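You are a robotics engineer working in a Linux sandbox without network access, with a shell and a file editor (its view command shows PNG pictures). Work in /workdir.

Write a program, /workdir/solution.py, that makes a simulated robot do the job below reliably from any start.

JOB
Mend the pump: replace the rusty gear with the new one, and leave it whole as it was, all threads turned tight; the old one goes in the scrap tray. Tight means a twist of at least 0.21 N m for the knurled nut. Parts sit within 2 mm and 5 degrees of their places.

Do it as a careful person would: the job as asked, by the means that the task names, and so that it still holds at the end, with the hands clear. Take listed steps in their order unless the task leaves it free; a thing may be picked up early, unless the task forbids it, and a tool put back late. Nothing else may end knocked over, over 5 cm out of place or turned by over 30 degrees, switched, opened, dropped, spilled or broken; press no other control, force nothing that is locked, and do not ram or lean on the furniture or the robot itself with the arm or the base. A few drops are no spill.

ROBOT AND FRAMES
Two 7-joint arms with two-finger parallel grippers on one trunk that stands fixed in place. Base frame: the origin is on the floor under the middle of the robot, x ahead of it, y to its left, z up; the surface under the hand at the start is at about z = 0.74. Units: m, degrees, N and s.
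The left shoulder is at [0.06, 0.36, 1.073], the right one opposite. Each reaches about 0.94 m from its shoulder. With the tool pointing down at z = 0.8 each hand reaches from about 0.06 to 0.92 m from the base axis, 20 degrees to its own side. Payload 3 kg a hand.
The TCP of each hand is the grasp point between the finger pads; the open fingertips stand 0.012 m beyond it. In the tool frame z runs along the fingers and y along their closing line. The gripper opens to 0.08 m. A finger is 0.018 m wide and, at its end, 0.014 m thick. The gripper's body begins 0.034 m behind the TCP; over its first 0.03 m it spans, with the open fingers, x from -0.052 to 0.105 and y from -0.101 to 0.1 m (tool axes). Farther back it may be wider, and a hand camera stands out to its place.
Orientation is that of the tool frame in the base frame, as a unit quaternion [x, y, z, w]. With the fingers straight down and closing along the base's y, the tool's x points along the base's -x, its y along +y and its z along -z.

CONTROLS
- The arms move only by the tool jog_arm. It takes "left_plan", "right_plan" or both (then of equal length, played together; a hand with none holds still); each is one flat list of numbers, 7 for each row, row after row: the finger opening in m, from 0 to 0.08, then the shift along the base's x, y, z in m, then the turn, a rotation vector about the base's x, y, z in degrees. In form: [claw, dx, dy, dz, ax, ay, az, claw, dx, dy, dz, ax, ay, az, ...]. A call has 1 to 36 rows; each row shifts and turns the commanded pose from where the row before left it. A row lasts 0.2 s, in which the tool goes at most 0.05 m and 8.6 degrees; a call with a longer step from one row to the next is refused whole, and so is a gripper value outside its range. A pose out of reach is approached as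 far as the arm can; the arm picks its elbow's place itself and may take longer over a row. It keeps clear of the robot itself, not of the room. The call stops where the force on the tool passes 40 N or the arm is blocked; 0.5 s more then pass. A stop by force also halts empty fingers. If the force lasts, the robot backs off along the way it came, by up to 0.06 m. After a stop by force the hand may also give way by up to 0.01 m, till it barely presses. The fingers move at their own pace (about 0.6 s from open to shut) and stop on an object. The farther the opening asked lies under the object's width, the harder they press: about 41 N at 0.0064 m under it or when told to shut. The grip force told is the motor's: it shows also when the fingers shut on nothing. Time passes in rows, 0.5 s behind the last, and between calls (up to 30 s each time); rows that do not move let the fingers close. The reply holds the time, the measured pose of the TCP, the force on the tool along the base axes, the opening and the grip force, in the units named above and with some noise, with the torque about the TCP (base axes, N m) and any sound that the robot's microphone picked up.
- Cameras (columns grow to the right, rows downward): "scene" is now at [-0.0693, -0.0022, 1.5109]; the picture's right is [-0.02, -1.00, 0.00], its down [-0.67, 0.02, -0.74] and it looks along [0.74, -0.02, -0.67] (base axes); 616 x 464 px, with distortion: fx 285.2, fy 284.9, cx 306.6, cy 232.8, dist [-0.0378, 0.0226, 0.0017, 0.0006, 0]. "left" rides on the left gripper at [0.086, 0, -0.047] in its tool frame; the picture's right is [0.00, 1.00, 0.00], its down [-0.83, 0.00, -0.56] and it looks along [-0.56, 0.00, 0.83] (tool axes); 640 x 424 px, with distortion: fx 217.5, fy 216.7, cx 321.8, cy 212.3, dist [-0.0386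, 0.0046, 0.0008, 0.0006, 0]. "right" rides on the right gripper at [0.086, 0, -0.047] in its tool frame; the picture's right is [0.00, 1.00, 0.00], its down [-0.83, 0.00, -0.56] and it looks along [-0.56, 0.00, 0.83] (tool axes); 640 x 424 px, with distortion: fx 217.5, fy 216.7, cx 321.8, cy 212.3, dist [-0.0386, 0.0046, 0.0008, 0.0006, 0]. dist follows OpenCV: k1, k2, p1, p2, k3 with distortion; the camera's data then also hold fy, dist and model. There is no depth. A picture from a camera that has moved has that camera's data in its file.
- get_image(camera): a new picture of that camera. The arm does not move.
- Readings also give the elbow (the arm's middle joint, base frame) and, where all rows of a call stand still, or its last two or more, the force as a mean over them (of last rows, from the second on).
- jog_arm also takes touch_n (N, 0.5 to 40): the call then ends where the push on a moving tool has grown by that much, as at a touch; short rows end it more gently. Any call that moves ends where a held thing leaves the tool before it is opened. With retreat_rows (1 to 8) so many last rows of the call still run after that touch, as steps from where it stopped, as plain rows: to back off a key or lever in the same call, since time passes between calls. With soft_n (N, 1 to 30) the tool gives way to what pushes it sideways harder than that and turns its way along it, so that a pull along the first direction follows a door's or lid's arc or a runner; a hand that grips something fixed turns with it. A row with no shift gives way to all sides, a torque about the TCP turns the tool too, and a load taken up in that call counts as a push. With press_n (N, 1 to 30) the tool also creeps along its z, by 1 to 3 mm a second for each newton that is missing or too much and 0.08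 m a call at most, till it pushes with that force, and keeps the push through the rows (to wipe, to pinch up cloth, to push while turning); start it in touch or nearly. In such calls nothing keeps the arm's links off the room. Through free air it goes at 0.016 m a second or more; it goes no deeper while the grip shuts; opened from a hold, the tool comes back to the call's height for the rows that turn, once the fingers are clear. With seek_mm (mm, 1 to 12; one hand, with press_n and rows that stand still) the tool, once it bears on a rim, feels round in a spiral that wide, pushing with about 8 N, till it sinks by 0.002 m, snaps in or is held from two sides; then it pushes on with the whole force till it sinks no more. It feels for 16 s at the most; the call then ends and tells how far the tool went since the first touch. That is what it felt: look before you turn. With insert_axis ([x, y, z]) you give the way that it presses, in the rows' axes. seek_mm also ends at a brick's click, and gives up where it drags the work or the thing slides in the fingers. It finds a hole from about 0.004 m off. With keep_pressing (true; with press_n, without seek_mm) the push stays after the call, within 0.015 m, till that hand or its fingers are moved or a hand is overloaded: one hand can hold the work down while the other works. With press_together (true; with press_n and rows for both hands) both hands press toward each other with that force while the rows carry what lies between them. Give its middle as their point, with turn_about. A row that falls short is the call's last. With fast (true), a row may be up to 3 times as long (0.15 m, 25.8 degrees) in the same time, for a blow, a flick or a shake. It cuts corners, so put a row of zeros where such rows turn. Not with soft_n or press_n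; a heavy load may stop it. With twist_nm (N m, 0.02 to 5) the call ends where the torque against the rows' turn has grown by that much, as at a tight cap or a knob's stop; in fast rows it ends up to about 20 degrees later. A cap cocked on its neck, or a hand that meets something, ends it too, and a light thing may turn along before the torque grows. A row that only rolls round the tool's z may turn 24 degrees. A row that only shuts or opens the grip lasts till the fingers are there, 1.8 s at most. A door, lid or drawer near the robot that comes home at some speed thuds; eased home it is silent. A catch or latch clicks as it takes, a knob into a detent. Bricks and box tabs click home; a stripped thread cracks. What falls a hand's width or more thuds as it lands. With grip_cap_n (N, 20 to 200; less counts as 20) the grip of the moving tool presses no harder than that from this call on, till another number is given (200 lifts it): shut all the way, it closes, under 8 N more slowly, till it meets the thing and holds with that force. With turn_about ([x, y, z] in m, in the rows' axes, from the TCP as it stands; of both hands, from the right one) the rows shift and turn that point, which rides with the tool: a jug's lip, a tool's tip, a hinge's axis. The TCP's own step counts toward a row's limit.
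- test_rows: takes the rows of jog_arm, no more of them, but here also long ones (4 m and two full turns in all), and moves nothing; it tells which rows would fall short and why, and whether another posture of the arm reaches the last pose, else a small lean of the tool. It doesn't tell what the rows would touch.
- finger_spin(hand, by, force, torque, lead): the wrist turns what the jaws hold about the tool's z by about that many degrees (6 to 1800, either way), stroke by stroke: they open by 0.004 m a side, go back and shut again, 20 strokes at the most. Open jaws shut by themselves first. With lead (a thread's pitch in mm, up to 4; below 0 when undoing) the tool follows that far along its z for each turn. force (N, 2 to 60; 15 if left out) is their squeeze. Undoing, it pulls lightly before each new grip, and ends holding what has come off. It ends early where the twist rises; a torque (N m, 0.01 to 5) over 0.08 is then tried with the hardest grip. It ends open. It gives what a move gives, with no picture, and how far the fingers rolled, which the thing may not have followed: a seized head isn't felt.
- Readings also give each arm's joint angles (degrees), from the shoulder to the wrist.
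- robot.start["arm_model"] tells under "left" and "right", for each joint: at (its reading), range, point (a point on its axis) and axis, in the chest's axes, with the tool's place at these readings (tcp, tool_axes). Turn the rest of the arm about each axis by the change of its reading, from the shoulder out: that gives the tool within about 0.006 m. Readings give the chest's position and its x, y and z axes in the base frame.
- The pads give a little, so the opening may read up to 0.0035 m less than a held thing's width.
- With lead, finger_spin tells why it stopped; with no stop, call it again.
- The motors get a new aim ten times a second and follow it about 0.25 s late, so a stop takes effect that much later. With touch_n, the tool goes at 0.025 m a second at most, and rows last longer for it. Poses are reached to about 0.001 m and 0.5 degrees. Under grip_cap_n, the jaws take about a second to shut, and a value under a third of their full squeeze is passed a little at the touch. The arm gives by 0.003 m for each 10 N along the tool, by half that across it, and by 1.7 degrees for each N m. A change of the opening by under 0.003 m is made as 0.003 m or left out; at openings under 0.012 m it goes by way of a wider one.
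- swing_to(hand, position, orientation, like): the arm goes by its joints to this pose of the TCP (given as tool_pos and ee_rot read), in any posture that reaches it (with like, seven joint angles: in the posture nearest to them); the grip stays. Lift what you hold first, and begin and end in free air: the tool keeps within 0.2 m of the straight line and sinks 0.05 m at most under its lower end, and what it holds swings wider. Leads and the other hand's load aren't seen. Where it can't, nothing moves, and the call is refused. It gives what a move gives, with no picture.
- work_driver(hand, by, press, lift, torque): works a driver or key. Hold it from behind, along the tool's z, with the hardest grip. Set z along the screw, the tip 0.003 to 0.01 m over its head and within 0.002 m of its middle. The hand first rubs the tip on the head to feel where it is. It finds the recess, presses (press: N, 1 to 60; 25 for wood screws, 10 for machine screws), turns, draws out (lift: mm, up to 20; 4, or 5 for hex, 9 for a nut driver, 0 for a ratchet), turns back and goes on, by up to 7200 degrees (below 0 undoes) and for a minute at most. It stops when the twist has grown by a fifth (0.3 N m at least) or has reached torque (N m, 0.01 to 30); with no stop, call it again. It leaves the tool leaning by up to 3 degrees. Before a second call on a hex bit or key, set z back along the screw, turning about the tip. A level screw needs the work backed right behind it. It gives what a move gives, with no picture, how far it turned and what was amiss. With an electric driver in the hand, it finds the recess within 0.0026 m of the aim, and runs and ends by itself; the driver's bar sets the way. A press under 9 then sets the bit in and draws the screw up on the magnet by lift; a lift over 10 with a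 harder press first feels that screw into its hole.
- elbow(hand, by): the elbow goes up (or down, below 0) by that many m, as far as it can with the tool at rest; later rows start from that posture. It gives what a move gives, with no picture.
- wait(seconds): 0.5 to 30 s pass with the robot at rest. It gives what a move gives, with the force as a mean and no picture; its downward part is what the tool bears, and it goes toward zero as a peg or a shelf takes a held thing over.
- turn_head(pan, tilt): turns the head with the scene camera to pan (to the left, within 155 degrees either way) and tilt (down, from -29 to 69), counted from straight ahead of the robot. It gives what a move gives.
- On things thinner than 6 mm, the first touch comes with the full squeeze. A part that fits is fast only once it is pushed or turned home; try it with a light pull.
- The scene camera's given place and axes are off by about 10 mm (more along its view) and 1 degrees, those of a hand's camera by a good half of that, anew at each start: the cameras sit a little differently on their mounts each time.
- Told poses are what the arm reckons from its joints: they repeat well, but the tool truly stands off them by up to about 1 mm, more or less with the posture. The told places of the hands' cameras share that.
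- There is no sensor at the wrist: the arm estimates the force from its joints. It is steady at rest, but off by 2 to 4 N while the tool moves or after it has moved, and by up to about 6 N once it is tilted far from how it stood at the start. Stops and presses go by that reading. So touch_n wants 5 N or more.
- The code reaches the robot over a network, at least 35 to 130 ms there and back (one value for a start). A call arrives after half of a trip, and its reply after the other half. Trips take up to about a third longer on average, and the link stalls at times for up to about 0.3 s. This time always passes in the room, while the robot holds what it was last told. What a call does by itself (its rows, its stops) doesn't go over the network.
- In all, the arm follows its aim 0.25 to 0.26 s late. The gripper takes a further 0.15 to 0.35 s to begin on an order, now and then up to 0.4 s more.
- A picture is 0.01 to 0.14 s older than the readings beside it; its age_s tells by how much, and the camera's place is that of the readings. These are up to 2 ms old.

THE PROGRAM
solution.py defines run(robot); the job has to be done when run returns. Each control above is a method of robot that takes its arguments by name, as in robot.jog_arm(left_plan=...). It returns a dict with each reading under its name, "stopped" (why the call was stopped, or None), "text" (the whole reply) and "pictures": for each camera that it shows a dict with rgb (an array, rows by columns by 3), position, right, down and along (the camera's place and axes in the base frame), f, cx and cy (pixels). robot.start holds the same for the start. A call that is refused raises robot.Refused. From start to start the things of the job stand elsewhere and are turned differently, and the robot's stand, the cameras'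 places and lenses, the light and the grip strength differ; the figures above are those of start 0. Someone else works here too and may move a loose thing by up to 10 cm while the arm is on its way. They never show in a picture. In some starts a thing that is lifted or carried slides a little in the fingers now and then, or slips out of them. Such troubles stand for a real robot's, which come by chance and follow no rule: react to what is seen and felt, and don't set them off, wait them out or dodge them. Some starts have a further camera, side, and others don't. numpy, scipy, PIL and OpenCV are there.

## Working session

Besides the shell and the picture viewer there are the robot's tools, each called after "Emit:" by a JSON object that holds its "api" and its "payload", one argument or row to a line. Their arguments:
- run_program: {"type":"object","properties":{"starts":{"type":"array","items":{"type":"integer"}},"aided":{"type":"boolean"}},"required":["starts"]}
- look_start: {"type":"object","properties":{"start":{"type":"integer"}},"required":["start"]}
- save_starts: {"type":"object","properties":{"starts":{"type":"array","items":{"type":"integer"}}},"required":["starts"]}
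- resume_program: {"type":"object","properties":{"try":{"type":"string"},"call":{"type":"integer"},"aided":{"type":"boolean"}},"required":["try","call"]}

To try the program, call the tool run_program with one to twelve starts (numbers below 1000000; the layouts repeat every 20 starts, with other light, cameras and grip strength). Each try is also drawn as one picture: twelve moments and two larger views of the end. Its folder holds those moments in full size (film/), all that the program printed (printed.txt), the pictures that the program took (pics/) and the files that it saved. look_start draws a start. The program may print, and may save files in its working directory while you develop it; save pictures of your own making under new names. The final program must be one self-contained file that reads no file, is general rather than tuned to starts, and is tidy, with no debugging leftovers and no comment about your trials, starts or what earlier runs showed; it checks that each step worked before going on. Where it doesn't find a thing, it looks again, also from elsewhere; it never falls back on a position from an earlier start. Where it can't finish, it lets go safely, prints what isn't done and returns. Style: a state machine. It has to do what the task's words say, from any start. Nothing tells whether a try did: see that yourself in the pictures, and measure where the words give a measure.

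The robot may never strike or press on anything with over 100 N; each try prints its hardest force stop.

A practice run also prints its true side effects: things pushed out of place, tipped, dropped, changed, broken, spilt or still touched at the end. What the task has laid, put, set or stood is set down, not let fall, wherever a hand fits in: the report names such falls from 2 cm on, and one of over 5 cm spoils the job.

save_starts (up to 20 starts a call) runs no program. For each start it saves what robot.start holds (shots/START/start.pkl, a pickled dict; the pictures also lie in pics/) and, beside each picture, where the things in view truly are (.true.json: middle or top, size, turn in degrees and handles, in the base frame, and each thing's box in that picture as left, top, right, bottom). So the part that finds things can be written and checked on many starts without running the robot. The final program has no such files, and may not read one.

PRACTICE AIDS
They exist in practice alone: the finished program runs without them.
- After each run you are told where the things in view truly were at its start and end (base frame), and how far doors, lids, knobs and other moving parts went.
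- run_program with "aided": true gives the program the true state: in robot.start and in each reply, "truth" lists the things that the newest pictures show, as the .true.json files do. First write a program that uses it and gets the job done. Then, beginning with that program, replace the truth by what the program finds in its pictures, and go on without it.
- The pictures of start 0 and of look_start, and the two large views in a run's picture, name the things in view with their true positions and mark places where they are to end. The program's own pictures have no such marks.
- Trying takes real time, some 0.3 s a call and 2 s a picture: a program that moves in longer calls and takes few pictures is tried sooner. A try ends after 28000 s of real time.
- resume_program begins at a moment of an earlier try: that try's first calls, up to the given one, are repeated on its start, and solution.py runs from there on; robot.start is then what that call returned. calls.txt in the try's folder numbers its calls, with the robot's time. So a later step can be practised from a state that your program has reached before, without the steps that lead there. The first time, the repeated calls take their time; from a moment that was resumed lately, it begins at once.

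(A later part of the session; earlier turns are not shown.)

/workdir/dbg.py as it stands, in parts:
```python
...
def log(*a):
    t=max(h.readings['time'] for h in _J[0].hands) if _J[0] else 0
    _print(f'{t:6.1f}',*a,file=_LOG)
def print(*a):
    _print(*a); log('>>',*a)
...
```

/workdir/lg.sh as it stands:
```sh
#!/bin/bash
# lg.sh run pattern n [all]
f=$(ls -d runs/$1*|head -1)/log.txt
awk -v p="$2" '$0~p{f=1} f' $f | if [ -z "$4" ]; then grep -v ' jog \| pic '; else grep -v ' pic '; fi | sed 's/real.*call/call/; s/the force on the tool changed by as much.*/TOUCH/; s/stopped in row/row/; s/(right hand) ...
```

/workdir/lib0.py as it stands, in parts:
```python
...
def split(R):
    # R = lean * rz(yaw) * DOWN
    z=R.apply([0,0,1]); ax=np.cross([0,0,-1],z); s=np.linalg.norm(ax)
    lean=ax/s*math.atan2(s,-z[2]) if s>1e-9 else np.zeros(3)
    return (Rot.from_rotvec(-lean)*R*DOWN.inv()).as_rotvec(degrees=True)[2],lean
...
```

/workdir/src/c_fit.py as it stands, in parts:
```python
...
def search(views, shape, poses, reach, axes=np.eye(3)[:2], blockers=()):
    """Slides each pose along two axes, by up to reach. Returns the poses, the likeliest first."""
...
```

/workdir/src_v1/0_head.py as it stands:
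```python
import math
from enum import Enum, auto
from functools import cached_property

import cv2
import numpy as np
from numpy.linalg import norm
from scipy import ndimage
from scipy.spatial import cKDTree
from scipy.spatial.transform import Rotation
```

Emit:
{"api": "run_program", "payload": {
  "starts": [2,6,14,18,19,13],
  "aided": true
}}

```text
start 2: the program ran to its end; ended at 1280 s after 546 calls; force stops 0; side effects: none; picture: runs/027_start2/film.png
truly, at the start (base frame, m): drive gear middle [0.63, -0.081, 0.798], turned -90.0 degrees; new gear middle [0.57, -0.302, 0.767], turned 82.0 degrees; wear plate middle [0.63, -0.1, 0.798], turned -90.0 degrees; pump cover middle [0.63, -0.1, 0.813], turned -90.0 degrees; knurled nut middle [0.63, -0.042, 0.832], turned -90.0 degrees; knurled nut middle [0.63, -0.158, 0.832], turned -90.0 degrees; scrap top [0.68, 0.2, 0.744], turned -90.0 degrees; scrap tray middle [0.68, 0.2, 0.755], turned -90.0 degrees; gear block middle [0.69, -0.34, 0.752], turned -90.0 degrees; gear pump leaflet middle [0.914, -0.156, 0.873], turned -102.0 degrees
truly, at the end (base frame, m): drive gear middle [0.63, -0.081, 0.799], turned -89.0 degrees; wear plate middle [0.63, -0.1, 0.798], turned -90.0 degrees; pump cover middle [0.63, -0.1, 0.813], turned -90.0 degrees; knurled nut middle [0.63, -0.042, 0.832], turned 80.0 degrees; knurled nut middle [0.63, -0.158, 0.832], turned -41.0 degrees; rusty gear middle [0.683, 0.169, 0.771], turned 164.0 degrees; scrap top [0.68, 0.2, 0.744], turned -90.0 degrees
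The right hand takes the shaft-side nut to the table.
The right hand takes the far nut to the table.
The right hand takes the cover to the table.
The right hand takes the wear plate to the table.
The right hand takes the rusty gear to the tray.
The right hand takes the new gear to its seat.
The new gear stops 19.2 mm above its place.
The right hand takes the wear plate to its seat.
The right hand takes the cover to its seat.
The right hand takes the far nut to its seat.
The right hand takes the shaft-side nut to its seat.
Done: the new gear is in, the pump is whole and tight, the rusty gear is in the tray.

start 6: the program ran to its end; ended at 1512 s after 669 calls; force stops 0; side effects: none; picture: runs/027_start6/film.png
truly, at the start (base frame, m): drive gear middle [0.73, -0.081, 0.798], turned -90.0 degrees; new gear middle [0.627, -0.111, 0.767], turned 17.0 degrees; wear plate middle [0.73, -0.1, 0.798], turned -90.0 degrees; pump cover middle [0.73, -0.1, 0.813], turned -90.0 degrees; knurled nut middle [0.73, -0.042, 0.832], turned -90.0 degrees; knurled nut middle [0.73, -0.158, 0.832], turned -90.0 degrees; scrap top [0.78, 0.2, 0.744], turned -90.0 degrees; scrap tray middle [0.78, 0.2, 0.755], turned -90.0 degrees; gear block middle [0.79, -0.34, 0.752], turned -90.0 degrees
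truly, at the end (base frame, m): drive gear middle [0.73, -0.081, 0.799], turned -90.0 degrees; new gear middle [0.73, -0.119, 0.787], turned 48.0 degrees; wear plate middle [0.73, -0.1, 0.798], turned -90.0 degrees; pump cover middle [0.73, -0.1, 0.813], turned -90.0 degrees; knurled nut middle [0.73, -0.042, 0.832], turned 94.0 degrees; knurled nut middle [0.73, -0.158, 0.832], turned -159.0 degrees; rusty gear middle [0.782, 0.198, 0.771], turned -105.0 degrees; scrap top [0.78, 0.2, 0.744], turned -90.0 degrees
The right hand takes the shaft-side nut to the table.
Trouble in CARRY: the right hand does not get where it is sent
The right hand takes the far nut to the table.
The right hand takes the cover to the table.
The right hand takes the wear plate to the table.
The left hand takes the rusty gear to the tray.
The right hand takes the new gear to its seat.
The right hand takes the wear plate to its seat.
The right hand takes the cover to its seat.
The right hand takes the far nut to its seat.
The right hand takes the shaft-side nut to its seat.
Trouble in CARRY: the right hand stopped in row 14 (right hand): the held thing left the tool; the commanded pose is now the measured one
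The right hand takes the shaft-side nut to the table.
The right hand takes the shaft-side nut to its seat.
Trouble in CARRY: the right hand stopped in row 15 (right hand): the held thing left the tool; the commanded pose is now the measured one
The right hand takes the shaft-side nut to the table.
The right hand takes the shaft-side nut to the table.
The right hand takes the shaft-side nut to the table.
Trouble in LOWER: the shaft-side nut cannot be put in the table as it is held
Trouble in CARRY: the shaft-side nut cannot be put in the table as it is held
The right hand takes the shaft-side nut to its seat.
Done: the new gear is in, the pump is whole and tight, the rusty gear is in the tray.

start 14: the program ran to its end; ended at 1260 s after 552 calls; force stops 0; side effects: none; picture: runs/027_start14/film.png
truly, at the start (base frame, m): drive gear middle [0.73, -0.131, 0.798], turned -90.0 degrees; new gear middle [0.718, -0.348, 0.767], turned -40.0 degrees; wear plate middle [0.73, -0.15, 0.798], turned -90.0 degrees; pump cover middle [0.73, -0.15, 0.813], turned -90.0 degrees; knurled nut middle [0.73, -0.092, 0.832], turned -90.0 degrees; knurled nut middle [0.73, -0.208, 0.832], turned -90.0 degrees; scrap top [0.78, 0.15, 0.744], turned -90.0 degrees; scrap tray middle [0.78, 0.15, 0.755], turned -90.0 degrees
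truly, at the end (base frame, m): drive gear middle [0.73, -0.131, 0.799], turned -90.0 degrees; wear plate middle [0.73, -0.15, 0.798], turned -90.0 degrees; pump cover middle [0.73, -0.15, 0.813], turned -90.0 degrees; knurled nut middle [0.73, -0.092, 0.832], turned 36.0 degrees; knurled nut middle [0.73, -0.208, 0.832], turned 82.0 degrees; rusty gear middle [0.782, 0.121, 0.771], turned 180.0 degrees; scrap top [0.78, 0.15, 0.744], turned -90.0 degrees
The right hand takes the shaft-side nut to the table.
The right hand takes the far nut to the table.
The right hand takes the cover to the table.
The right hand takes the wear plate to the table.
The right hand takes the rusty gear to the tray.
The right hand takes the new gear to its seat.
The new gear is no longer where it was.
The right hand takes the new gear to its seat.
The right hand takes the wear plate to its seat.
The right hand takes the cover to its seat.
The right hand takes the far nut to its seat.
The right hand takes the shaft-side nut to its seat.
Done: the new gear is in, the pump is whole and tight, the rusty gear is in the tray.

start 18: the program ran to its end; ended at 1286 s after 589 calls; force stops 0; side effects: none; picture: runs/027_start18/film.png
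truly, at the start (base frame, m): drive gear middle [0.63, -0.131, 0.798], turned -90.0 degrees; new gear middle [0.588, -0.367, 0.767], turned -71.0 degrees; wear plate middle [0.63, -0.15, 0.798], turned -90.0 degrees; pump cover middle [0.63, -0.15, 0.813], turned -90.0 degrees; knurled nut middle [0.63, -0.092, 0.832], turned -90.0 degrees; knurled nut middle [0.63, -0.208, 0.832], turned -90.0 degrees; scrap top [0.68, 0.15, 0.744], turned -90.0 degrees; scrap tray middle [0.68, 0.15, 0.755], turned -90.0 degrees; gear block middle [0.69, -0.39, 0.752], turned -90.0 degrees; gear pump leaflet middle [0.848, -0.25, 0.873], turned -93.0 degrees
truly, at the end (base frame, m): drive gear middle [0.63, -0.131, 0.799], turned -92.0 degrees; new gear middle [0.63, -0.17, 0.787], turned -61.0 degrees; wear plate middle [0.63, -0.15, 0.798], turned -90.0 degrees; pump cover middle [0.63, -0.15, 0.813], turned -90.0 degrees; knurled nut middle [0.63, -0.092, 0.832], turned 125.0 degrees; knurled nut middle [0.63, -0.208, 0.832], turned 131.0 degrees; rusty gear middle [0.681, 0.12, 0.771], turned -76.0 degrees; scrap top [0.68, 0.15, 0.744], turned -90.0 degrees
The right hand takes the shaft-side nut to the table.
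The right hand takes the far nut to the table.
The right hand takes the cover to the table.
The right hand takes the wear plate to the table.
The right hand takes the rusty gear to the tray.
The right hand takes the new gear to its seat.
The right hand takes the wear plate to its seat.
The right hand takes the cover to its seat.
The cover stops 33.9 mm above its place.
The cover stops 33.6 mm above its place.
The cover stops 34.4 mm above its place.
The right hand takes the far nut to its seat.
The far nut stops 2.1 mm above its place.
The far nut stops 2.6 mm above its place.
The far nut stops 3.1 mm above its place.
The right hand takes the shaft-side nut to its seat.
Done: the new gear is in, the pump is whole and tight, the rusty gear is in the tray.

start 19: the program ran to its end; ended at 1118 s after 382 calls; force stops 1, the hardest at 42 N; side effects: none; picture: runs/027_start19/film.png
truly, at the start (base frame, m): drive gear middle [0.73, -0.131, 0.798], turned -90.0 degrees; new gear middle [0.801, -0.514, 0.767], turned -20.0 degrees; wear plate middle [0.73, -0.15, 0.798], turned -90.0 degrees; pump cover middle [0.73, -0.15, 0.813], turned -90.0 degrees; knurled nut middle [0.73, -0.092, 0.832], turned -90.0 degrees; knurled nut middle [0.73, -0.208, 0.832], turned -90.0 degrees; scrap top [0.78, 0.15, 0.744], turned -90.0 degrees; scrap tray middle [0.78, 0.15, 0.755], turned -90.0 degrees; gear block middle [0.79, -0.39, 0.752], turned -90.0 degrees
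truly, at the end (base frame, m): drive gear middle [0.73, -0.131, 0.799], turned -90.0 degrees; new gear middle [0.73, -0.171, 0.802], turned -5.0 degrees; wear plate middle [0.584, -0.058, 0.744], turned -90.0 degrees; pump cover middle [0.582, -0.239, 0.751], turned -90.0 degrees; knurled nut middle [0.583, -0.452, 0.756], turned -64.0 degrees; knurled nut middle [0.62, -0.383, 0.756], turned 55.0 degrees; rusty gear middle [0.778, 0.124, 0.771], turned 179.0 degrees; scrap top [0.78, 0.15, 0.744], turned -90.0 degrees
The right hand takes the shaft-side nut to the table.
The right hand takes the far nut to the table.
Trouble in LOWER: the far nut met something above the table
The right hand takes the cover to the table.
The right hand takes the wear plate to the table.
The right hand takes the rusty gear to the tray.
The right hand takes the new gear to the table.
The right hand takes the new gear to its seat.
The new gear stops 20.6 mm above its place.
The new gear stops 20.6 mm above its place.
The new gear stops 19.9 mm above its place.
The new gear stops 20.8 mm above its place.
The new gear stops 18.0 mm above its place.
The new gear stops 16.9 mm above its place.
The right hand draws the new gear clear.
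Trouble in DRAG: the right hand stopped in row 13 (right hand): the force on the tool passed its limit at 42 N (the readings are from after the stop); the commanded pose is now the measured one
Trouble in DRAG: no hand can take or draw the new gear as it lies
Trouble in DRAG: no hand can take or draw the new gear as it lies
Trouble in DRAG: no hand can take or draw the new gear as it lies
Not done: not in place, or not tight: new gear, wear plate, cover, far nut, shaft-side nut

start 13: the program ran to its end; ended at 869 s after 321 calls; force stops 0; side effects: none; picture: runs/027_start13/film.png
truly, at the start (base frame, m): drive gear middle [0.68, 0.019, 0.798], turned -90.0 degrees; new gear middle [0.798, 0.093, 0.767], turned -139.0 degrees; wear plate middle [0.68, 0.0, 0.798], turned -90.0 degrees; pump cover middle [0.68, 0.0, 0.813], turned -90.0 degrees; knurled nut middle [0.68, 0.058, 0.832], turned -90.0 degrees; knurled nut middle [0.68, -0.058, 0.832], turned -90.0 degrees; scrap top [0.73, 0.3, 0.744], turned -90.0 degrees; gear block middle [0.74, -0.24, 0.752], turned -90.0 degrees; scrap tray middle [0.73, 0.3, 0.755], turned -90.0 degrees
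truly, at the end (base frame, m): drive gear middle [0.68, 0.019, 0.799], turned -90.0 degrees; new gear middle [0.816, 0.05, 0.762], turned -126.0 degrees; wear plate middle [0.532, 0.092, 0.744], turned -90.0 degrees; pump cover middle [0.533, -0.089, 0.751], turned -90.0 degrees; knurled nut middle [0.533, -0.303, 0.756], turned 56.0 degrees; knurled nut middle [0.532, -0.232, 0.756], turned -6.0 degrees; rusty gear middle [0.733, 0.301, 0.771], turned -106.0 degrees; scrap top [0.73, 0.3, 0.744], turned -90.0 degrees
The right hand takes the shaft-side nut to the table.
The right hand takes the far nut to the table.
The right hand takes the cover to the table.
The right hand takes the wear plate to the table.
The left hand takes the rusty gear to the tray.
The right hand takes the new gear to its seat.
Trouble in CARRY: the right hand stopped in row 11 (right hand): the held thing left the tool; the commanded pose is now the measured one
Trouble in DRAG: no hand can take or draw the new gear as it lies
Trouble in DRAG: no hand can take or draw the new gear as it lies
Trouble in DRAG: no hand can take or draw the new gear as it lies
Trouble in DRAG: no hand can take or draw the new gear as it lies
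Not done: not in place, or not tight: new gear, wear plate, cover, far nut, shaft-side nut
```

```bash
cd /workdir; F='s/ 0\.[0-9]*@[0-9]*//g; s/gap [0-9.]* F/F/'; ./lg.sh 027_start19 'takes the new gear to the table' 300 a | grep 'identify\|touch_n\|>>\|confirm\|load\|teeth\|can_pass\|anchor' | sed "$F" | cut -c1-215 | head -62
```

```text
 702.9 >> The right hand takes the new gear to the table.
 733.4 confirm new gear True (768.1,-593.4,762.6) tilt 91.4 yaw -40.0 | truth-est [ 0.5 -0.9 1.3] tilt 90 yaw -23.0
 738.1 jog r 14 {'touch_n': 8} (788.6,-548.2,763.9) yaw 67.9 lean [-32.3 12.9] F [ 0.7 -1.7 2.1] err [ 1. -2. -0.4] q 1 72 -16 52 -20 68 -64 
 758.6 load new gear grip change [-0.1 -0.6 1.3] [-6.5 -1.6 -4.7] (582.4,126.1,758.0) tilt 41.2 yaw 94.9 | truth-est [ 0.8 -0.3 0.5] tilt 41 yaw -5.0 target-miss [ 0.2 -1.6 13.7]
 764.9 jog r 12 {'touch_n': 6} (582.1,159.5,782.4) yaw 89.9 lean [11.9 0.1] F [-0.1 -0.3 0.9] err [ 0.3 -2.1 1. ] q 33 53 13 85 -2 35 -48 
 764.9 load new gear grip change [0. 0. 0.] [ 0. -0. 0.] (582.6,125.7,743.3) tilt 43.0 yaw 95.0 | truth-est [ 0.6 -0.5 0.9] tilt 43 yaw -5.0 target-miss [ 0.4 -2.1 -1. ]
 780.4 identify new gear 0.55 near [582.4 144.5 763.1] (581.8,123.3,743.5) tilt 43.1 yaw 109.3 0.2s | truth-est [ 0.5 -0.1 0.6] tilt 44 yaw -5.0 
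 780.4 can_pass right True (581.6,157.3,782.6) yaw 90.2 lean [-10. -0.] (730.2,-170.8,811.1) yaw 90.1 lean [33.1 0.1]
 780.4 >> The right hand takes the new gear to its seat.
 784.9 confirm new gear True (582.1,123.1,743.5) tilt 43.1 yaw 109.6 | truth-est [0.2 0.1 0.6] tilt 44 yaw -5.0
 789.2 jog r 12 {'touch_n': 8} (582.2,155.4,782.5) yaw 90.6 lean [-9.9 -0. ] F [-0.5 -0.8 2. ] err [ 0.4 -1.7 -0. ] q 42 60 6 67 -14 62 -37 
 801.5 anchor [-0.1 -0.1 1. ]
 801.5 load new gear grip change [ 0. -0. -0.] [-0. -0. -0.] (730.8,-169.2,839.2) tilt 0.3 yaw 103.9 | truth-est [ 0.3 1.9 -1.6] tilt 4 yaw -9.0 target-miss [ 0.6 -0.3 79.8]
 801.5 teeth -88.92840953913296
 817.1 jog r 44 {'touch_n': 6} (730.7,-170.6,832.7) yaw 89.3 lean [33. -0.2] F [-1.2 -1.3 -2.5] err [0. 0. 0.] q -15 48 30 96 18 38 -98 STOP row 32 TOUCH
 817.1 anchor [ 0.1 -0.5 -0.2]
 817.1 load new gear grip change [-1.6 0. 1.8] [ 2.1 -1.8 3.3] (730.8,-167.3,780.0) tilt 1.5 yaw 99.6 | truth-est [ 0.4 0.9 -0.4] tilt 4 yaw -10.0 target-miss [ 0.6 1.6 20.6]
 817.1 >> The new gear stops 20.6 mm above its place.
 835.8 jog r 44 {'touch_n': 6} (730.8,-171.1,832.6) yaw 93.2 lean [31.6 1.5] F [-1.2 -1.9 -0.5] err [0. 0. 0.] q -15 48 30 95 15 40 -99 STOP row 33 TOUCH
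 835.8 anchor [-0.1 -0. -0. ]
 835.8 load new gear grip change [ 0. -0. -0.] [-0. 0. -0.] (730.9,-168.6,779.9) tilt 0.5 yaw 103.3 | truth-est [ 0.4 0.5 -0.3] tilt 2 yaw -6.0 target-miss [ 0.7 0.3 20.6]
 835.8 >> The new gear stops 20.6 mm above its place.
 851.4 jog r 44 {'touch_n': 6} (730.1,-172.0,831.5) yaw 93.6 lean [31.1 1.8] F [-0.3 -2. -2.4] err [0. 0. 0.] q -15 48 30 94 14 41 -98 STOP row 33 TOUCH
 851.4 anchor [ 0. -0.1 0.4]
 851.4 load new gear grip change [0. 0. 0.] [-0. -0. -0.] (730.2,-170.0,779.2) tilt 0.4 yaw 103.8 | truth-est [ 0.1 0.7 -0.6] tilt 2 yaw -6.0 target-miss [-0. -1.1 19.9]
 851.4 >> The new gear stops 19.9 mm above its place.
 866.8 jog r 44 {'touch_n': 6} (730.6,-170.1,833.1) yaw 93.1 lean [31.2 2.1] F [-0.8 -1.1 -2.3] err [0. 0. 0.] q -15 48 30 94 14 41 -97 STOP row 33 TOUCH
 866.8 anchor [ 0. -0.1 -0.2]
 866.8 load new gear grip change [-0. 0. 0.] [-0. -0. 0.] (730.3,-168.1,780.2) tilt 0.3 yaw 103.4 | truth-est [ 0.7 0.8 -0.6] tilt 2 yaw -6.0 target-miss [ 0.1 0.8 20.8]
 866.8 >> The new gear stops 20.8 mm above its place.
 883.7 jog r 44 {'touch_n': 6} (730.5,-171.9,832.0) yaw 98.3 lean [30.8 4.4] F [-1. -2.3 -0.8] err [0. 0. 0.] q -15 49 31 92 12 45 -101 STOP row 33 TOUCH
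 883.7 anchor [0.2 0.3 0. ]
 883.7 load new gear grip change [ 9.3 0.4 -3.3] [ 0. 13.7 -0. ] (731.6,-179.2,777.4) tilt 14.1 yaw 108.8 | truth-est [0.7 3.5 2.1] tilt 2 yaw -1.0 target-miss [ 1.3 -10.3 18. ]
 883.7 >> The new gear stops 18.0 mm above its place.
 900.1 jog r 44 {'touch_n': 6} (730.2,-175.1,831.1) yaw 88.3 lean [45. -1.1] F [-2.6 -2.6 -1.2] err [0. 0. 0.] q -24 52 39 96 25 39 -107 STOP row 34 TOUCH
 900.1 anchor [-0.2 -0.1 0. ]
 900.1 load new gear grip change [0. 0. 0.] [-0. 0. -0.] (729.7,-169.4,776.3) tilt 0.1 yaw 98.7 | truth-est [1.5 3.1 2.3] tilt 15 yaw -11.0 target-miss [-0.5 -0.5 16.9]
 900.1 >> The new gear stops 16.9 mm above its place.
 917.2 jog r 44 {'touch_n': 6} (730.4,-175.2,829.6) yaw 93.3 lean [45.3 2.6] F [-2.3 -1.1 -0.3] err [0. 0. 0.] q -24 54 38 93 22 43 -109 STOP row 35 TOUCH
 918.9 jog r 12 {'touch_n': 10} (730.2,-175.5,829.5) yaw 93.5 lean [45.3 2.5] F [-2.4 -2.1 0.2] err [0. 0. 0.] q -24 54 39 94 22 43 -109 STOP row 5 TOUCH
 920.5 jog r 12 {'touch_n': 10} (730.1,-175.3,829.3) yaw 93.7 lean [45.4 2.4] F [-2.9 -2.1 0.3] err [0. 0. 0.] q -24 54 39 94 22 43 -109 STOP row 5 TOUCH
 922.1 jog r 12 {'touch_n': 10} (730.1,-175.5,829.5) yaw 93.0 lean [45.5 2.3] F [-2.2 -2.6 -0.6] err [0. 0. 0.] q -24 54 39 94 22 43 -109 STOP row 5 TOUCH
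 922.1 anchor [-0.1 -0.3 -0.1]
 922.1 load new gear grip change [15.9 1.9 6.8] [-0.1 6.9 1.1] (727.8,-176.1,758.5) tilt 6.6 yaw 102.6 | truth-est [ 2.2 5.7 19.3] tilt 15 yaw -6.0 target-miss [-2.4 -7.2 -0.9]
 933.7 anchor [0.5 1.1 0.3]
 939.4 anchor [ 0.1 0.2 -0.9]
 939.4 identify new gear 0.52 near [ 727.8 -172.7 785.7] (727.6,-162.3,742.2) tilt 17.5 yaw 77.9 16.4s | truth-est [ 0.7 -17. 33.7] tilt 28 yaw -7.0 seat-miss [ -2.6 6.6 -17.2]
 939.4 >> The right hand draws the new gear clear.
 965.7 jog r 10 {'touch_n': 6} (730.0,-153.5,821.8) yaw -91.7 lean [ 0.2 -0.1] F [-0.1 0.4 1.9] err [0. 0. 0.] q 32 46 -18 89 18 47 99 STOP row 4 TOUCH
 968.9 >> Trouble in DRAG: the right hand row 13 the force on the tool passed its limit at 42 N (the readings are from after the stop); the commanded pose is now the measured one
 973.3 anchor [-0.3 -0.5 0.4]
 984.8 anchor [0.1 0.5 0.2]
 984.8 identify new gear 0.44 near [ 729.3 -154. 768.3] (731.3,-177.5,753.1) tilt 43.4 yaw 126.8 55.0s | truth-est [ 4.7 -11.6 29.1] tilt 27 yaw -5.0 
1019.7 anchor [ 0.3 0.1 -0.3]
1024.2 anchor [-0.1 -0.6 -0.2]
1024.2 identify new gear 0.41 near [ 725.3 -159.4 772.9] (731.6,-124.3,799.6) tilt 151.6 yaw 47.3 107.0s | truth-est [ 4.4 -35.3 26.6] tilt 27 yaw -5.0 
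1024.2 >> Trouble in DRAG: no hand can take or draw the new gear as it lies
1056.5 anchor [-0.1 0.3 0.4]
1063.3 anchor [-0.2 0.3 0.2]
1063.3 identify new gear 0.52 near [ 725.6 -135.7 775.4] (725.3,-120.2,787.6) tilt 127.0 yaw 62.1 8.6s | truth-est [ 6.9 -29.2 31.1] tilt 27 yaw -5.0 
1063.3 >> Trouble in DRAG: no hand can take or draw the new gear as it lies
1076.0 anchor [-0. -0.2 0.1]
```

```bash
cd /workdir; F='s/ 0\.[0-9]*@[0-9]*//g; s/gap [0-9.]* F/F/'; ./lg.sh 027_start19 'takes the far nut to the table' 300 a | sed -n '/LIFT/,$p' | head -16 | sed "$F" | cut -c1-215; echo; ./lg.sh 027_start6 'takes the shaft-side nut to the table' 300 a | sed -n '/LIFT/,$p' | head -14 | sed "$F" | cut -c1-215; grep -c unwind runs/027*/log.txt; echo;  ./lg.sh 027_start18 'takes the far nut to its seat' 300 a | grep 'touch_n\|>>\|confirm\|load\|anchor' | sed "$F" | cut -c1-215 | head -20
```

```text
 385.1 == LIFT far nut TABLE call 155
 386.6 jog r 4 (729.9,-208.0,864.3) yaw 211.7 lean [-0.3 -0.1] F [-0.2 -0.5 -1.8] err [-0.5 -0.6 -0.3] q -27 52 50 92 -46 58 -174 
 386.6 == CARRY far nut TABLE call 156
 391.6 jog r 20 (581.4,-381.7,779.0) yaw 180.3 lean [-0.2 0.2] F [ 1.9 1.8 -2.1] err [-0.7 -0.3 0.1] q -49 38 42 128 -51 33 -148 
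 391.6 load far nut grip change [ 0. -0. 0.] [-0. -0. 0.] (581.4,-381.8,755.5) tilt 0.1 yaw -119.0 | truth-est [ 0.6 -0.3 0.7] tilt 0 yaw 56.0 target-miss [-0.6 -0.4 15.2]
 391.6 == LOWER far nut TABLE call 158
 393.7 jog r 5 (581.4,-381.7,779.0) yaw 180.3 lean [-0.2 0.2] F [ 1.9 1.9 -2. ] err [-0.7 -0.3 0.1] q -49 38 42 128 -51 33 -148 
 395.8 jog r 12 {'touch_n': 6} (581.3,-380.9,770.1) yaw 180.3 lean [-0.2 0.2] F [-0.6 -2. -0.1] err [0. 0. 0.] q -48 40 41 127 -52 32 -147 STOP row 8 TOUCH
 395.8 load far nut grip change [ 0. 0. -0.] [ 0. -0. 0.] (581.3,-381.0,746.6) tilt 0.1 yaw -118.9 | truth-est [-0.3 -0.1 0.6] tilt 0 yaw 56.0 target-miss [-0.7 0.4 6.3]
 395.8 >> Trouble in LOWER: the far nut met something above the table
 395.8 == RECOVER far nut TABLE call 161
 395.8 == LIFT far nut TABLE call 161
 397.6 jog r 4 (581.4,-381.5,778.7) yaw 180.3 lean [-0.2 0.2] F [ 0.9 -2.2 -2.3] err [ 0.1 -0.6 -0.5] q -49 38 42 128 -51 33 -148 
 397.6 == CARRY far nut TABLE call 162
 400.1 jog r 9 (618.3,-382.2,778.9) yaw 179.9 lean [-0.2 -0.2] F [-0.6 -0.8 -0.6] err [ 0.2 -0.8 0. ] q -46 42 42 121 -50 36 -149 
 400.1 load far nut grip change [0. 0. 0.] [-0. 0. -0.] (618.5,-382.3,755.4) tilt 0.5 yaw -119.5 | truth-est [-0.4 -0.8 0.8] tilt 0 yaw 55.0 target-miss [ 0.4 -0.9 15.1]

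 208.6 == LIFT shaft-side nut TABLE call 87
 209.9 jog r 4 (729.7,-41.9,863.9) yaw 224.2 lean [ 0.1 -0.1] F [-0.2 0.5 -2.7] err [-0.3 -0.3 -0. ] q -1 56 39 75 -36 61 -182 
 209.9 == CARRY shaft-side nut TABLE call 88
 216.8 jog r 29 (582.9,-402.4,781.8) yaw 179.7 lean [ 1.5 -0.2] F [1.8 4.1 8.5] err [0.9 1.2 3.2] q -38 32 29 129 -33 26 -162 
 217.7 jog r 2 (583.0,-402.3,781.8) yaw 180.2 lean [1.1 0. ] F [ 3.3 5.4 15. ] err [1. 1.3 3.2] q -38 32 29 129 -33 26 -162 
 217.7 >> Trouble in CARRY: the right hand does not get where it is sent
 217.7 == RECOVER shaft-side nut TABLE call 90
 217.7 == LIFT shaft-side nut TABLE call 90
 218.7 jog r 2 (583.0,-402.3,781.8) yaw 180.2 lean [1.1 0. ] F [ 3.3 5.3 14.8] err [0. 0. 0.] q -38 32 29 129 -33 26 -162 
 218.7 == CARRY shaft-side nut TABLE call 91
 220.9 jog r 8 (582.4,-372.9,780.4) yaw 179.7 lean [0.6 0.5] F [-0.1 -9.1 18.8] err [ 0.4 -5.3 1.8] q -34 32 29 129 -34 27 -158 
 222.0 jog r 3 (582.2,-368.8,780.1) yaw 179.9 lean [ 0.8 -0.2] F [ 1.4 -10.7 20.1] err [ 0.2 -1.2 1.5] q -34 32 29 130 -34 26 -157 
 222.0 load shaft-side nut grip change [ 1.9 0.1 16.5] [-0. -0.6 0.2] (584.4,-368.8,740.1) tilt 0.3 yaw 120.7 | truth-est [-0.4 -0.3 0.2] tilt 0 yaw -66.0 target-miss [ 2.4 -1.1 0. ]
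 222.0 == LOWER shaft-side nut TABLE call 94
runs/027_start13/log.txt:2
runs/027_start14/log.txt:2
runs/027_start18/log.txt:1
runs/027_start19/log.txt:1
runs/027_start2/log.txt:3
runs/027_start6/log.txt:0

 848.6 >> The right hand takes the far nut to its seat.
 853.2 confirm far nut True (457.0,-381.9,740.1) tilt 0.0 yaw -180.0 | truth-est [ 0. -0.1 0.2] tilt 0 yaw -4.0
 857.5 jog r 12 {'touch_n': 8} (456.8,-382.5,763.7) yaw 45.0 lean [0. 0.3] F [-0.1 -0.3 3.3] err [-0.2 -0.6 0.1] q -1 20 -1 154 4 7 -51 
 873.2 anchor [0.2 0.6 0.3]
 873.2 load far nut grip change [-0. 0. 0.] [ 0. -0. 0.] (632.1,-210.2,841.3) tilt 0.4 yaw -14.9 | truth-est [-1. 0.2 -0. ] tilt 0 yaw 161.0 target-miss [ 1.8 -1.3 17.2]
 879.0 jog r 13 {'touch_n': 6} (630.8,-208.1,849.9) yaw 209.8 lean [ 0.1 -0.3] F [-0.7 1.1 1.3] err [0. 0. 0.] q -17 30 32 118 -26 38 -178 STOP row 10 TOUCH
 879.0 anchor [-0.1 -0.2 0. ]
 879.0 load far nut grip change [-0. -0. 0.] [ 0. -0. -0.] (630.5,-208.4,826.2) tilt 0.4 yaw -14.9 | truth-est [-0.4 0.4 -2. ] tilt 0 yaw 160.0 target-miss [0.2 0.6 2.1]
 879.0 >> The far nut stops 2.1 mm above its place.
 889.2 jog r 13 {'touch_n': 6} (630.7,-208.2,850.4) yaw 209.7 lean [-0. 0.1] F [-0.2 -0.2 2.9] err [0. 0. 0.] q -17 30 32 118 -25 39 -178 STOP row 10 TOUCH
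 889.2 anchor [-0.1 -0.1 0. ]
 889.2 load far nut grip change [0. 0. 0.] [0. 0. 0.] (630.2,-208.5,826.7) tilt 0.0 yaw -14.9 | truth-est [-0.2 0.5 -2.5] tilt 0 yaw 159.0 target-miss [-0.1 0.4 2.6]
 889.2 >> The far nut stops 2.6 mm above its place.
 899.2 jog r 13 {'touch_n': 6} (630.9,-208.2,850.8) yaw 209.7 lean [-0. 0.1] F [ 1. -1.2 1.8] err [0. 0. 0.] q -17 30 32 118 -25 39 -178 STOP row 10 TOUCH
 899.2 anchor [0.2 0.2 0. ]
 899.2 load far nut grip change [-0. 0. 0.] [ 0. 0. -0.] (630.7,-208.2,827.1) tilt 0.1 yaw -15.0 | truth-est [-0.7 0.2 -2.9] tilt 0 yaw 159.0 target-miss [0.4 0.7 3.1]
 899.2 >> The far nut stops 3.1 mm above its place.
 907.2 jog r 13 {'touch_n': 6} (630.0,-208.4,852.2) yaw 209.8 lean [-0.2 -0.4] F [1.2 1.7 1.3] err [0. 0. 0.] q -17 30 32 118 -26 38 -178 STOP row 9 TOUCH
 907.2 anchor [ 0.2 -0.1 0. ]
 907.2 load far nut grip change [-0.2 0.1 4.4] [-0. -0.9 0.1] (630.1,-209.0,824.2) tilt 0.6 yaw -15.0 | truth-est [-0.1 0.8 0.1] tilt 0 yaw 156.0 target-miss [-0.2 -0. 0.1]
```

```bash
cd /workdir; python3 - <<'P'
import re,glob
for d in sorted(glob.glob('runs/027*')):
    L=open(d+'/log.txt').read().split('\n'); out=[]; st=None
    for i,l in enumerate(L):
        m=re.search(r'== (\w+) (.*?) real',l)
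        if m:
            st=m.group(1)
            if st in('SCREW','TIGHTEN'): out.append('\n '+st[0]+':')
        if 'wound' in l and st in('SCREW','TIGHTEN'):
            m=re.search(r'wound (\w+) est z ([\d.]+) grip ([\d.]+).*\[(.*)\] tilt \S+ yaw (\S+)',l)
            if m: out.append(f"{m.group(1)[0]}{m.group(2)[1:]}/{m.group(4).split()[2]}/{float(m.group(5)):.0f}"); g=m.group(3)
    print(d,g,*out)
P
grep -h unwind -B1 runs/027_start2/log.txt | cut -c1-170; awk '/jog r/{for(i=1;i<=NF;i++) if($i=="q"){printf "%s:%s,%s,%s,%s ", $1,$(i+1),$(i+2),$(i+3),$(i+5)}}' runs/027_start2/log.txt | tr ' ' '\n' | awk 'NR%9==0' | tr '\n' ' '
```

```text
 409.1    jog r 41  (390.2,-560.9,1060.0) yaw 0.0 lean [ 0.1 -0. ] gap 80.0 F [ 2.1 -0.2 -0.4] err [ 0.2 -1.   0. ] q -148 51 125 145 -42 75 3 
 414.5   unwind right (389.8,-560.4,1061.2) yaw -0.2 lean [ 0.1 -0.1] [-9.8, -29.8, -20.3, 148.2, -11.3, 60.5, -21.8] None
--
 555.6    jog l 43  (388.5,560.5,1061.2) yaw -0.2 lean [-0.  -0.2] gap 80.0 F [ 1.6 -0.8  1.2] err [-1.5  0.4  1.2] q -149 51 125 146 -41 74 3 
 561.0   unwind left (390.3,560.4,1061.4) yaw -0.2 lean [-0.1  0. ] [-20.9, -28.3, -9.8, 148.3, -5.3, 59.8, -27.1] None
--
 664.2    jog r 41  (390.1,-561.8,1060.9) yaw 0.1 lean [ 0. -0.] gap 79.6 F [ 1.4  0.3 -0.4] err [ 0.1 -1.9  0.9] q -147 52 124 145 -42 75 3 
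 669.8   unwind right (390.0,-559.1,1060.4) yaw 0.1 lean [-0.   0.2] [-9.5, -29.6, -20.3, 148.0, -11.4, 60.7, -21.9] None
85.5:4,24,26,-15 102.7:-7,45,41,-38 134.3:-9,46,44,-40 155.8:38,36,-10,8 177.6:36,35,-8,7 194.0:34,35,-5,5 216.7:33,35,-4,4 240.2:-48,28,32,-51 267.4:-16,36,37,-32 282.3:19,29,0,0 303.5:-32,47,56,-52 320.2:-33,48,57,-53 352.2:-34,49,59,-55 374.6:12,28,8,-6 397.5:-65,26,57,-60 437.7:40,36,-16,16 459.7:43,19,-16,17 489.8:40,37,-15,15 519.7:19,23,4,-2 579.5:16,28,5,9 610.7:23,62,30,-30 683.3:19,26,-11,12 718.3:38,27,-16,10 756.6:63,36,-19,23 780.9:47,38,-23,21 809.9:41,26,-12,25 830.6:43,36,-19,18 859.7:5,19,0,1 874.1:15,26,4,-4 903.1:15,28,5,-4 930.5:19,28,0,0 950.3:70,46,-54,50 978.1:23,29,-3,2 1011.6:27,29,-7,6 1030.3:22,29,-3,2 1041.5:22,29,-2,2 1065.5:17,16,-19,21 1082.8:22,33,8,-6 1111.9:23,35,7,-6 1133.1:72,49,-49,46 1154.8:72,50,-50,47 1190.8:30,36,0,0 1223.1:29,35,0,0 1237.8:29,36,1,-1 1248.1:28,35,1,-1 1258.5:28,36,2,-2 Traceback (most recent call last):
  File "<stdin>", line 12, in <module>
NameError: name 'g' is not defined
```

```bash
cd /workdir && ls && wc -l src/*.py dbg.py && cat build.sh ed.py lg.sh && cat src/0_head.py src/a_geom.py
```

```text
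build.sh
dbg.py
dev.py
dims.py
dims1.pkl
dims2.pkl
ed.py
lay.py
lg.sh
lib0.py
mont.py
mount2.pkl
mv.py
pics
runs
shots
show_truth.py
solution.py
src
src_v1
start0
t1.py
t_anchor.py
t_cal.py
t_fit1.py
t_fit2.py
t_fit3.py
t_g.py
t_g2.py
t_hue.py
t_id.py
t_l2.py
t_load.py
t_map.py
t_plan.py
t_pump.py
t_tray.py
t_v.py
t_x.py
v
   12 src/0_head.py
  233 src/a_geom.py
  114 src/b_models.py
  277 src/c_fit.py
   61 src/d_table.py
  248 src/e_things.py
  203 src/f_hand.py
  302 src/g_bench.py
  176 src/h_worker.py
  473 src/i_job.py
  100 dbg.py
 2199 total
#!/bin/bash
# build.sh [dbg]
cd /workdir
python3 - "$1" <<'P'
import glob,sys
s='\n\n'.join(open(f).read().rstrip('\n')+'\n' for f in sorted(glob.glob('src/*.py')))
if sys.argv[1]: s+=open('dbg.py').read()
compile(s,'s','exec'); open('solution.py','w').write(s); print(len(s.split('\n')),'lines')
P
def sub(f,a,b,n=1):
    s=open('src/'+f).read(); assert a in s,(f,a); open('src/'+f,'w').write(s.replace(a,b,n))
def cut(f,a,b,new):
    s=open('src/'+f).read(); i=s.index(a); j=s.index(b,i) if b else len(s); open('src/'+f,'w').write(s[:i]+new+s[j:])
#!/bin/bash
# lg.sh run pattern n [all]
f=$(ls -d runs/$1*|head -1)/log.txt
awk -v p="$2" '$0~p{f=1} f' $f | if [ -z "$4" ]; then grep -v ' jog \| pic '; else grep -v ' pic '; fi | sed 's/real.*call/call/; s/the force on the tool changed by as much.*/TOUCH/; s/stopped in row/row/; s/(right hand): //; s/  */ /g' | cut -c1-220 | head -$3
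import math
from contextlib import suppress
from enum import Enum, auto
from functools import cached_property

import cv2
import numpy as np
from numpy.linalg import norm
from scipy import ndimage
from scipy.optimize import least_squares, minimize
from scipy.spatial import ConvexHull, cKDTree
from scipy.spatial.transform import Rotation
# ----------------------------------------------------------------------------
# Poses (4 x 4 matrices; lengths in m, angles in degrees)
# ----------------------------------------------------------------------------

MM = 0.001
UP = np.array([0.0, 0.0, 1.0])


def first(items):
    return items[0]


def shift(x=0.0, y=0.0, z=0.0):
    T = np.eye(4)
    T[:3, 3] = x, y, z
    return T


def turn(x=0.0, y=0.0, z=0.0):
    """The pose that turns by the rotation vector (x, y, z)."""
    T = np.eye(4)
    T[:3, :3] = cv2.Rodrigues(np.radians([x, y, z]))[0]
    return T


def inverse(T):
    I = np.eye(4)
    I[:3, :3] = T[:3, :3].T
    I[:3, 3] = -I[:3, :3] @ T[:3, 3]
    return I


def carry(T, points):
    return points @ T[:3, :3].T + T[:3, 3]


def placed(T, position):
    """T's orientation at another position."""
    return shift(*(np.asarray(position) - T[:3, 3])) @ T


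def nudged(T, x):
    """T shifted by x[:3] and turned about its own origin by x[3:6], in the outer axes."""
    return placed(turn(*x[3:6]) @ T, T[:3, 3] + x[:3])


def rotation_vector(T):
    return Rotation.from_matrix(T[:3, :3]).as_rotvec(degrees=True)


def angle_between(a, b):
    cosine = np.dot(a, b) / max(norm(a) * norm(b), 1e-12)
    return math.degrees(math.acos(min(max(cosine, -1), 1)))


def bearing(v):
    return math.degrees(math.atan2(v[1], v[0]))


def wrapped(angle, period=360.0):
    return (angle + period / 2) % period - period / 2


def tilt_of(T):
    return angle_between(T[:3, 2], UP)


def distance(A, B):
    return norm(A[:3, 3] - B[:3, 3])


def twist_between(A, B):
    return norm(rotation_vector(inverse(A) @ B))


def at_height(point, z):
    return np.array([point[0], point[1], z])


def level_with(T, z):
    return shift(z=z - T[2, 3]) @ T


def raised_to(T, z):
    return level_with(T, max(z, T[2, 3]))


def stance(position, yaw, lean=(0, 0)):
    """A tool pose: pointing down, turned by yaw, then leaning by a level rotation vector."""
    return shift(*position) @ turn(*lean) @ turn(z=yaw) @ np.diag([-1.0, 1, -1, 1])


def lean_of(tool):
    axis = np.array([tool[1, 2], -tool[0, 2]])
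    return axis / max(norm(axis), 1e-9) * angle_between(tool[:3, 2], -UP)


# ----------------------------------------------------------------------------
# Shapes: convex prisms, with the edges that show in a picture
# ----------------------------------------------------------------------------

def circle(radius, x=0.0, y=0.0, corners=28):
    a = np.linspace(0, 2 * np.pi, corners, endpoint=False)
    return np.c_[x + radius * np.cos(a), y + radius * np.sin(a)]


def oblong(length, width, radius=0.0, x=0.0, y=0.0):
    """A rectangle with rounded corners."""
    outline = []
    for k, (sx, sy) in enumerate(((1, 1), (-1, 1), (-1, -1), (1, -1))):
        for a in np.radians(90 * k + np.linspace(0, 90, 6 if radius else 1)):
            outline.append((x + sx * (length / 2 - radius) + radius * math.cos(a),
                            y + sy * (width / 2 - radius) + radius * math.sin(a)))
    return np.array(outline)


def along_outline(outline, spacing):
    """Evenly spaced points on a closed outline, and its direction at each."""
    steps = np.roll(outline, -1, axis=0) - outline
    ends = np.r_[0, np.cumsum(norm(steps, axis=1))]
    count = max(4, round(ends[-1] / spacing))
    s = (np.arange(count) + 0.5) * ends[-1] / count
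    k = np.searchsorted(ends, s) - 1
    direction = steps[k] / norm(steps[k], axis=1)[:, None]
    return outline[k] + direction * (s - ends[k])[:, None], direction


class Shape:
    """A rigid shape. It is described in mm and kept in m.

    Each edge point has two normals; it shows where the eye is on the same side of both.
    """

    def __init__(self, spacing):
        self.spacing = spacing
        self.normals, self.offsets, self.first_face = np.zeros((0, 3)), np.zeros(0), []
        self.points, self.tangents = np.zeros((0, 3)), np.zeros((0, 3))
        self.facing = np.zeros((0, 2, 3))
        self.skin = np.zeros((0, 3))
        self.radius, self.middle = 0.0, np.zeros(3)

    def _edge(self, points, tangents, facing, frame):
        axes = frame[:3, :3].T
        self.points = np.r_[self.points, carry(frame, points * MM)]
        self.tangents = np.r_[self.tangents, tangents @ axes * self.spacing * MM]
        self.facing = np.r_[self.facing, np.broadcast_to(facing, (len(points), 2, 3)) @ axes]
        return self

    def _faces(self, normals, offsets, first_face):
        self.first_face += [len(self.offsets) + k for k in first_face]
        self.normals, self.offsets = np.r_[self.normals, normals], np.r_[self.offsets, offsets]

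    def _cover(self, points):
        self.skin = np.r_[self.skin, points]
        self.radius = norm(self.skin, axis=1).max()
        self.middle = (self.skin.min(0) + self.skin.max(0)) / 2
        return self

    def join(self, other, x, z):
        """Adds another shape, shifted along x and z."""
        by = np.array([x, 0, z]) * MM
        self._faces(other.normals, other.offsets + other.normals @ by, other.first_face)
        self._edge((other.points + by) / MM, other.tangents / (self.spacing * MM), other.facing, np.eye(4))
        return self._cover(other.skin + by)

    def curve(self, outline, z, side=0, frame=np.eye(4), where=None):
        """A closed edge at height z. Side 1 keeps its near side alone, -1 its far side."""
        p, t = along_outline(outline, self.spacing)
        if where:
            p, t = p[where(p)], t[where(p)]
        t = np.c_[t, np.zeros(len(t))]
        facing = np.stack([side * np.cross(t, UP), np.tile(UP, (len(t), 1))], 1)
        return self._edge(np.c_[p, np.full(len(p), z)], t, facing, frame)

    def line(self, a, b, frame=np.eye(4), facing=0.0):
        a, b = np.array(a, float), np.array(b, float)
        count = max(1, round(norm(b - a) / self.spacing))
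        points = a + np.outer((np.arange(count) + 0.5) / count, b - a)
        return self._edge(points, np.tile((b - a) / norm(b - a), (count, 1)), facing, frame)

    def prism(self, outline, low, high, edges="", frame=np.eye(4)):
        """A solid over a convex, anticlockwise outline, with the edges that are named."""
        steps = np.roll(outline, -1, axis=0) - outline
        out = np.c_[steps[:, 1], -steps[:, 0], 0 * steps[:, 0]] / norm(steps, axis=1)[:, None]
        normals = np.r_[out, [UP, -UP]] @ frame[:3, :3].T
        offsets = np.r_[(out[:, :2] * outline).sum(1), high, -low] * MM + normals @ frame[:3, 3]
        self._faces(normals, offsets, [0])
        if "top" in edges:
            self.curve(outline, high, frame=frame)
        if "bottom" in edges:
            self.curve(outline, low, frame=frame)
        if "sides" in edges:
            for k, corner in enumerate(outline):
                self.line((*corner, low), (*corner, high), frame, (out[k - 1], -out[k]))
        gap = 3 * self.spacing
        rim, middle = along_outline(outline, gap)[0], outline.mean(0)
        rings = max(1, round(norm(rim - middle, axis=1).min() / gap))
        layers = [(rim, z) for z in np.linspace(low, high, 2 + int((high - low) / gap))]
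        layers += [(middle + (rim - middle) * k / rings, z)
                   for k in range(1, rings) for z in (low, high)]
        skin = np.concatenate([np.c_[ring, np.full(len(ring), z)] for ring, z in layers])
        return self._cover(carry(frame, skin * MM))

    def distances(self, points, widened=0.0):
        """How far points (in the shape's frame) lie outside it at least; below 0 inside."""
        beyond = points @ self.normals.T - self.offsets - widened * norm(self.normals[:, :2], axis=1)
        return np.maximum.reduceat(beyond, self.first_face, axis=1).min(1)

    @cached_property
    def corners(self):
        return self.skin[ConvexHull(self.skin).vertices]

    def hides(self, points, eye):
        """Which of the points (in the shape's frame) it hides from the eye."""
        hidden = np.zeros(len(points), bool)
        rays = points - eye
        near = norm(np.cross(rays, eye), axis=1) < self.radius * norm(rays, axis=1)
        if near.any():
            offsets = self.offsets - 0.4 * MM
            at_point = (points[near] @ self.normals.T - offsets).astype(np.float32)
            at_eye = (self.normals @ eye - offsets).astype(np.float32)
            crossing = at_point / (at_point - at_eye + 1e-12)
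            enters = np.where(at_point > 0, np.where(at_eye > 0, 2, crossing), 0)
            leaves = np.where((at_point <= 0) & (at_eye > 0), crossing, 1)
            hidden[near] = (np.maximum.reduceat(enters, self.first_face, axis=1)
                            < np.minimum.reduceat(leaves, self.first_face, axis=1)).any(1)
        return hidden

    def edges_from(self, eye):
        """The indices of the edge points that show from the eye (in the shape's frame)."""
        sides = (self.facing * (eye - self.points)[:, None]).sum(2)
        shown = np.flatnonzero(sides[:, 0] * sides[:, 1] >= 0)
        return shown[~self.hides(self.points[shown], eye)]
```

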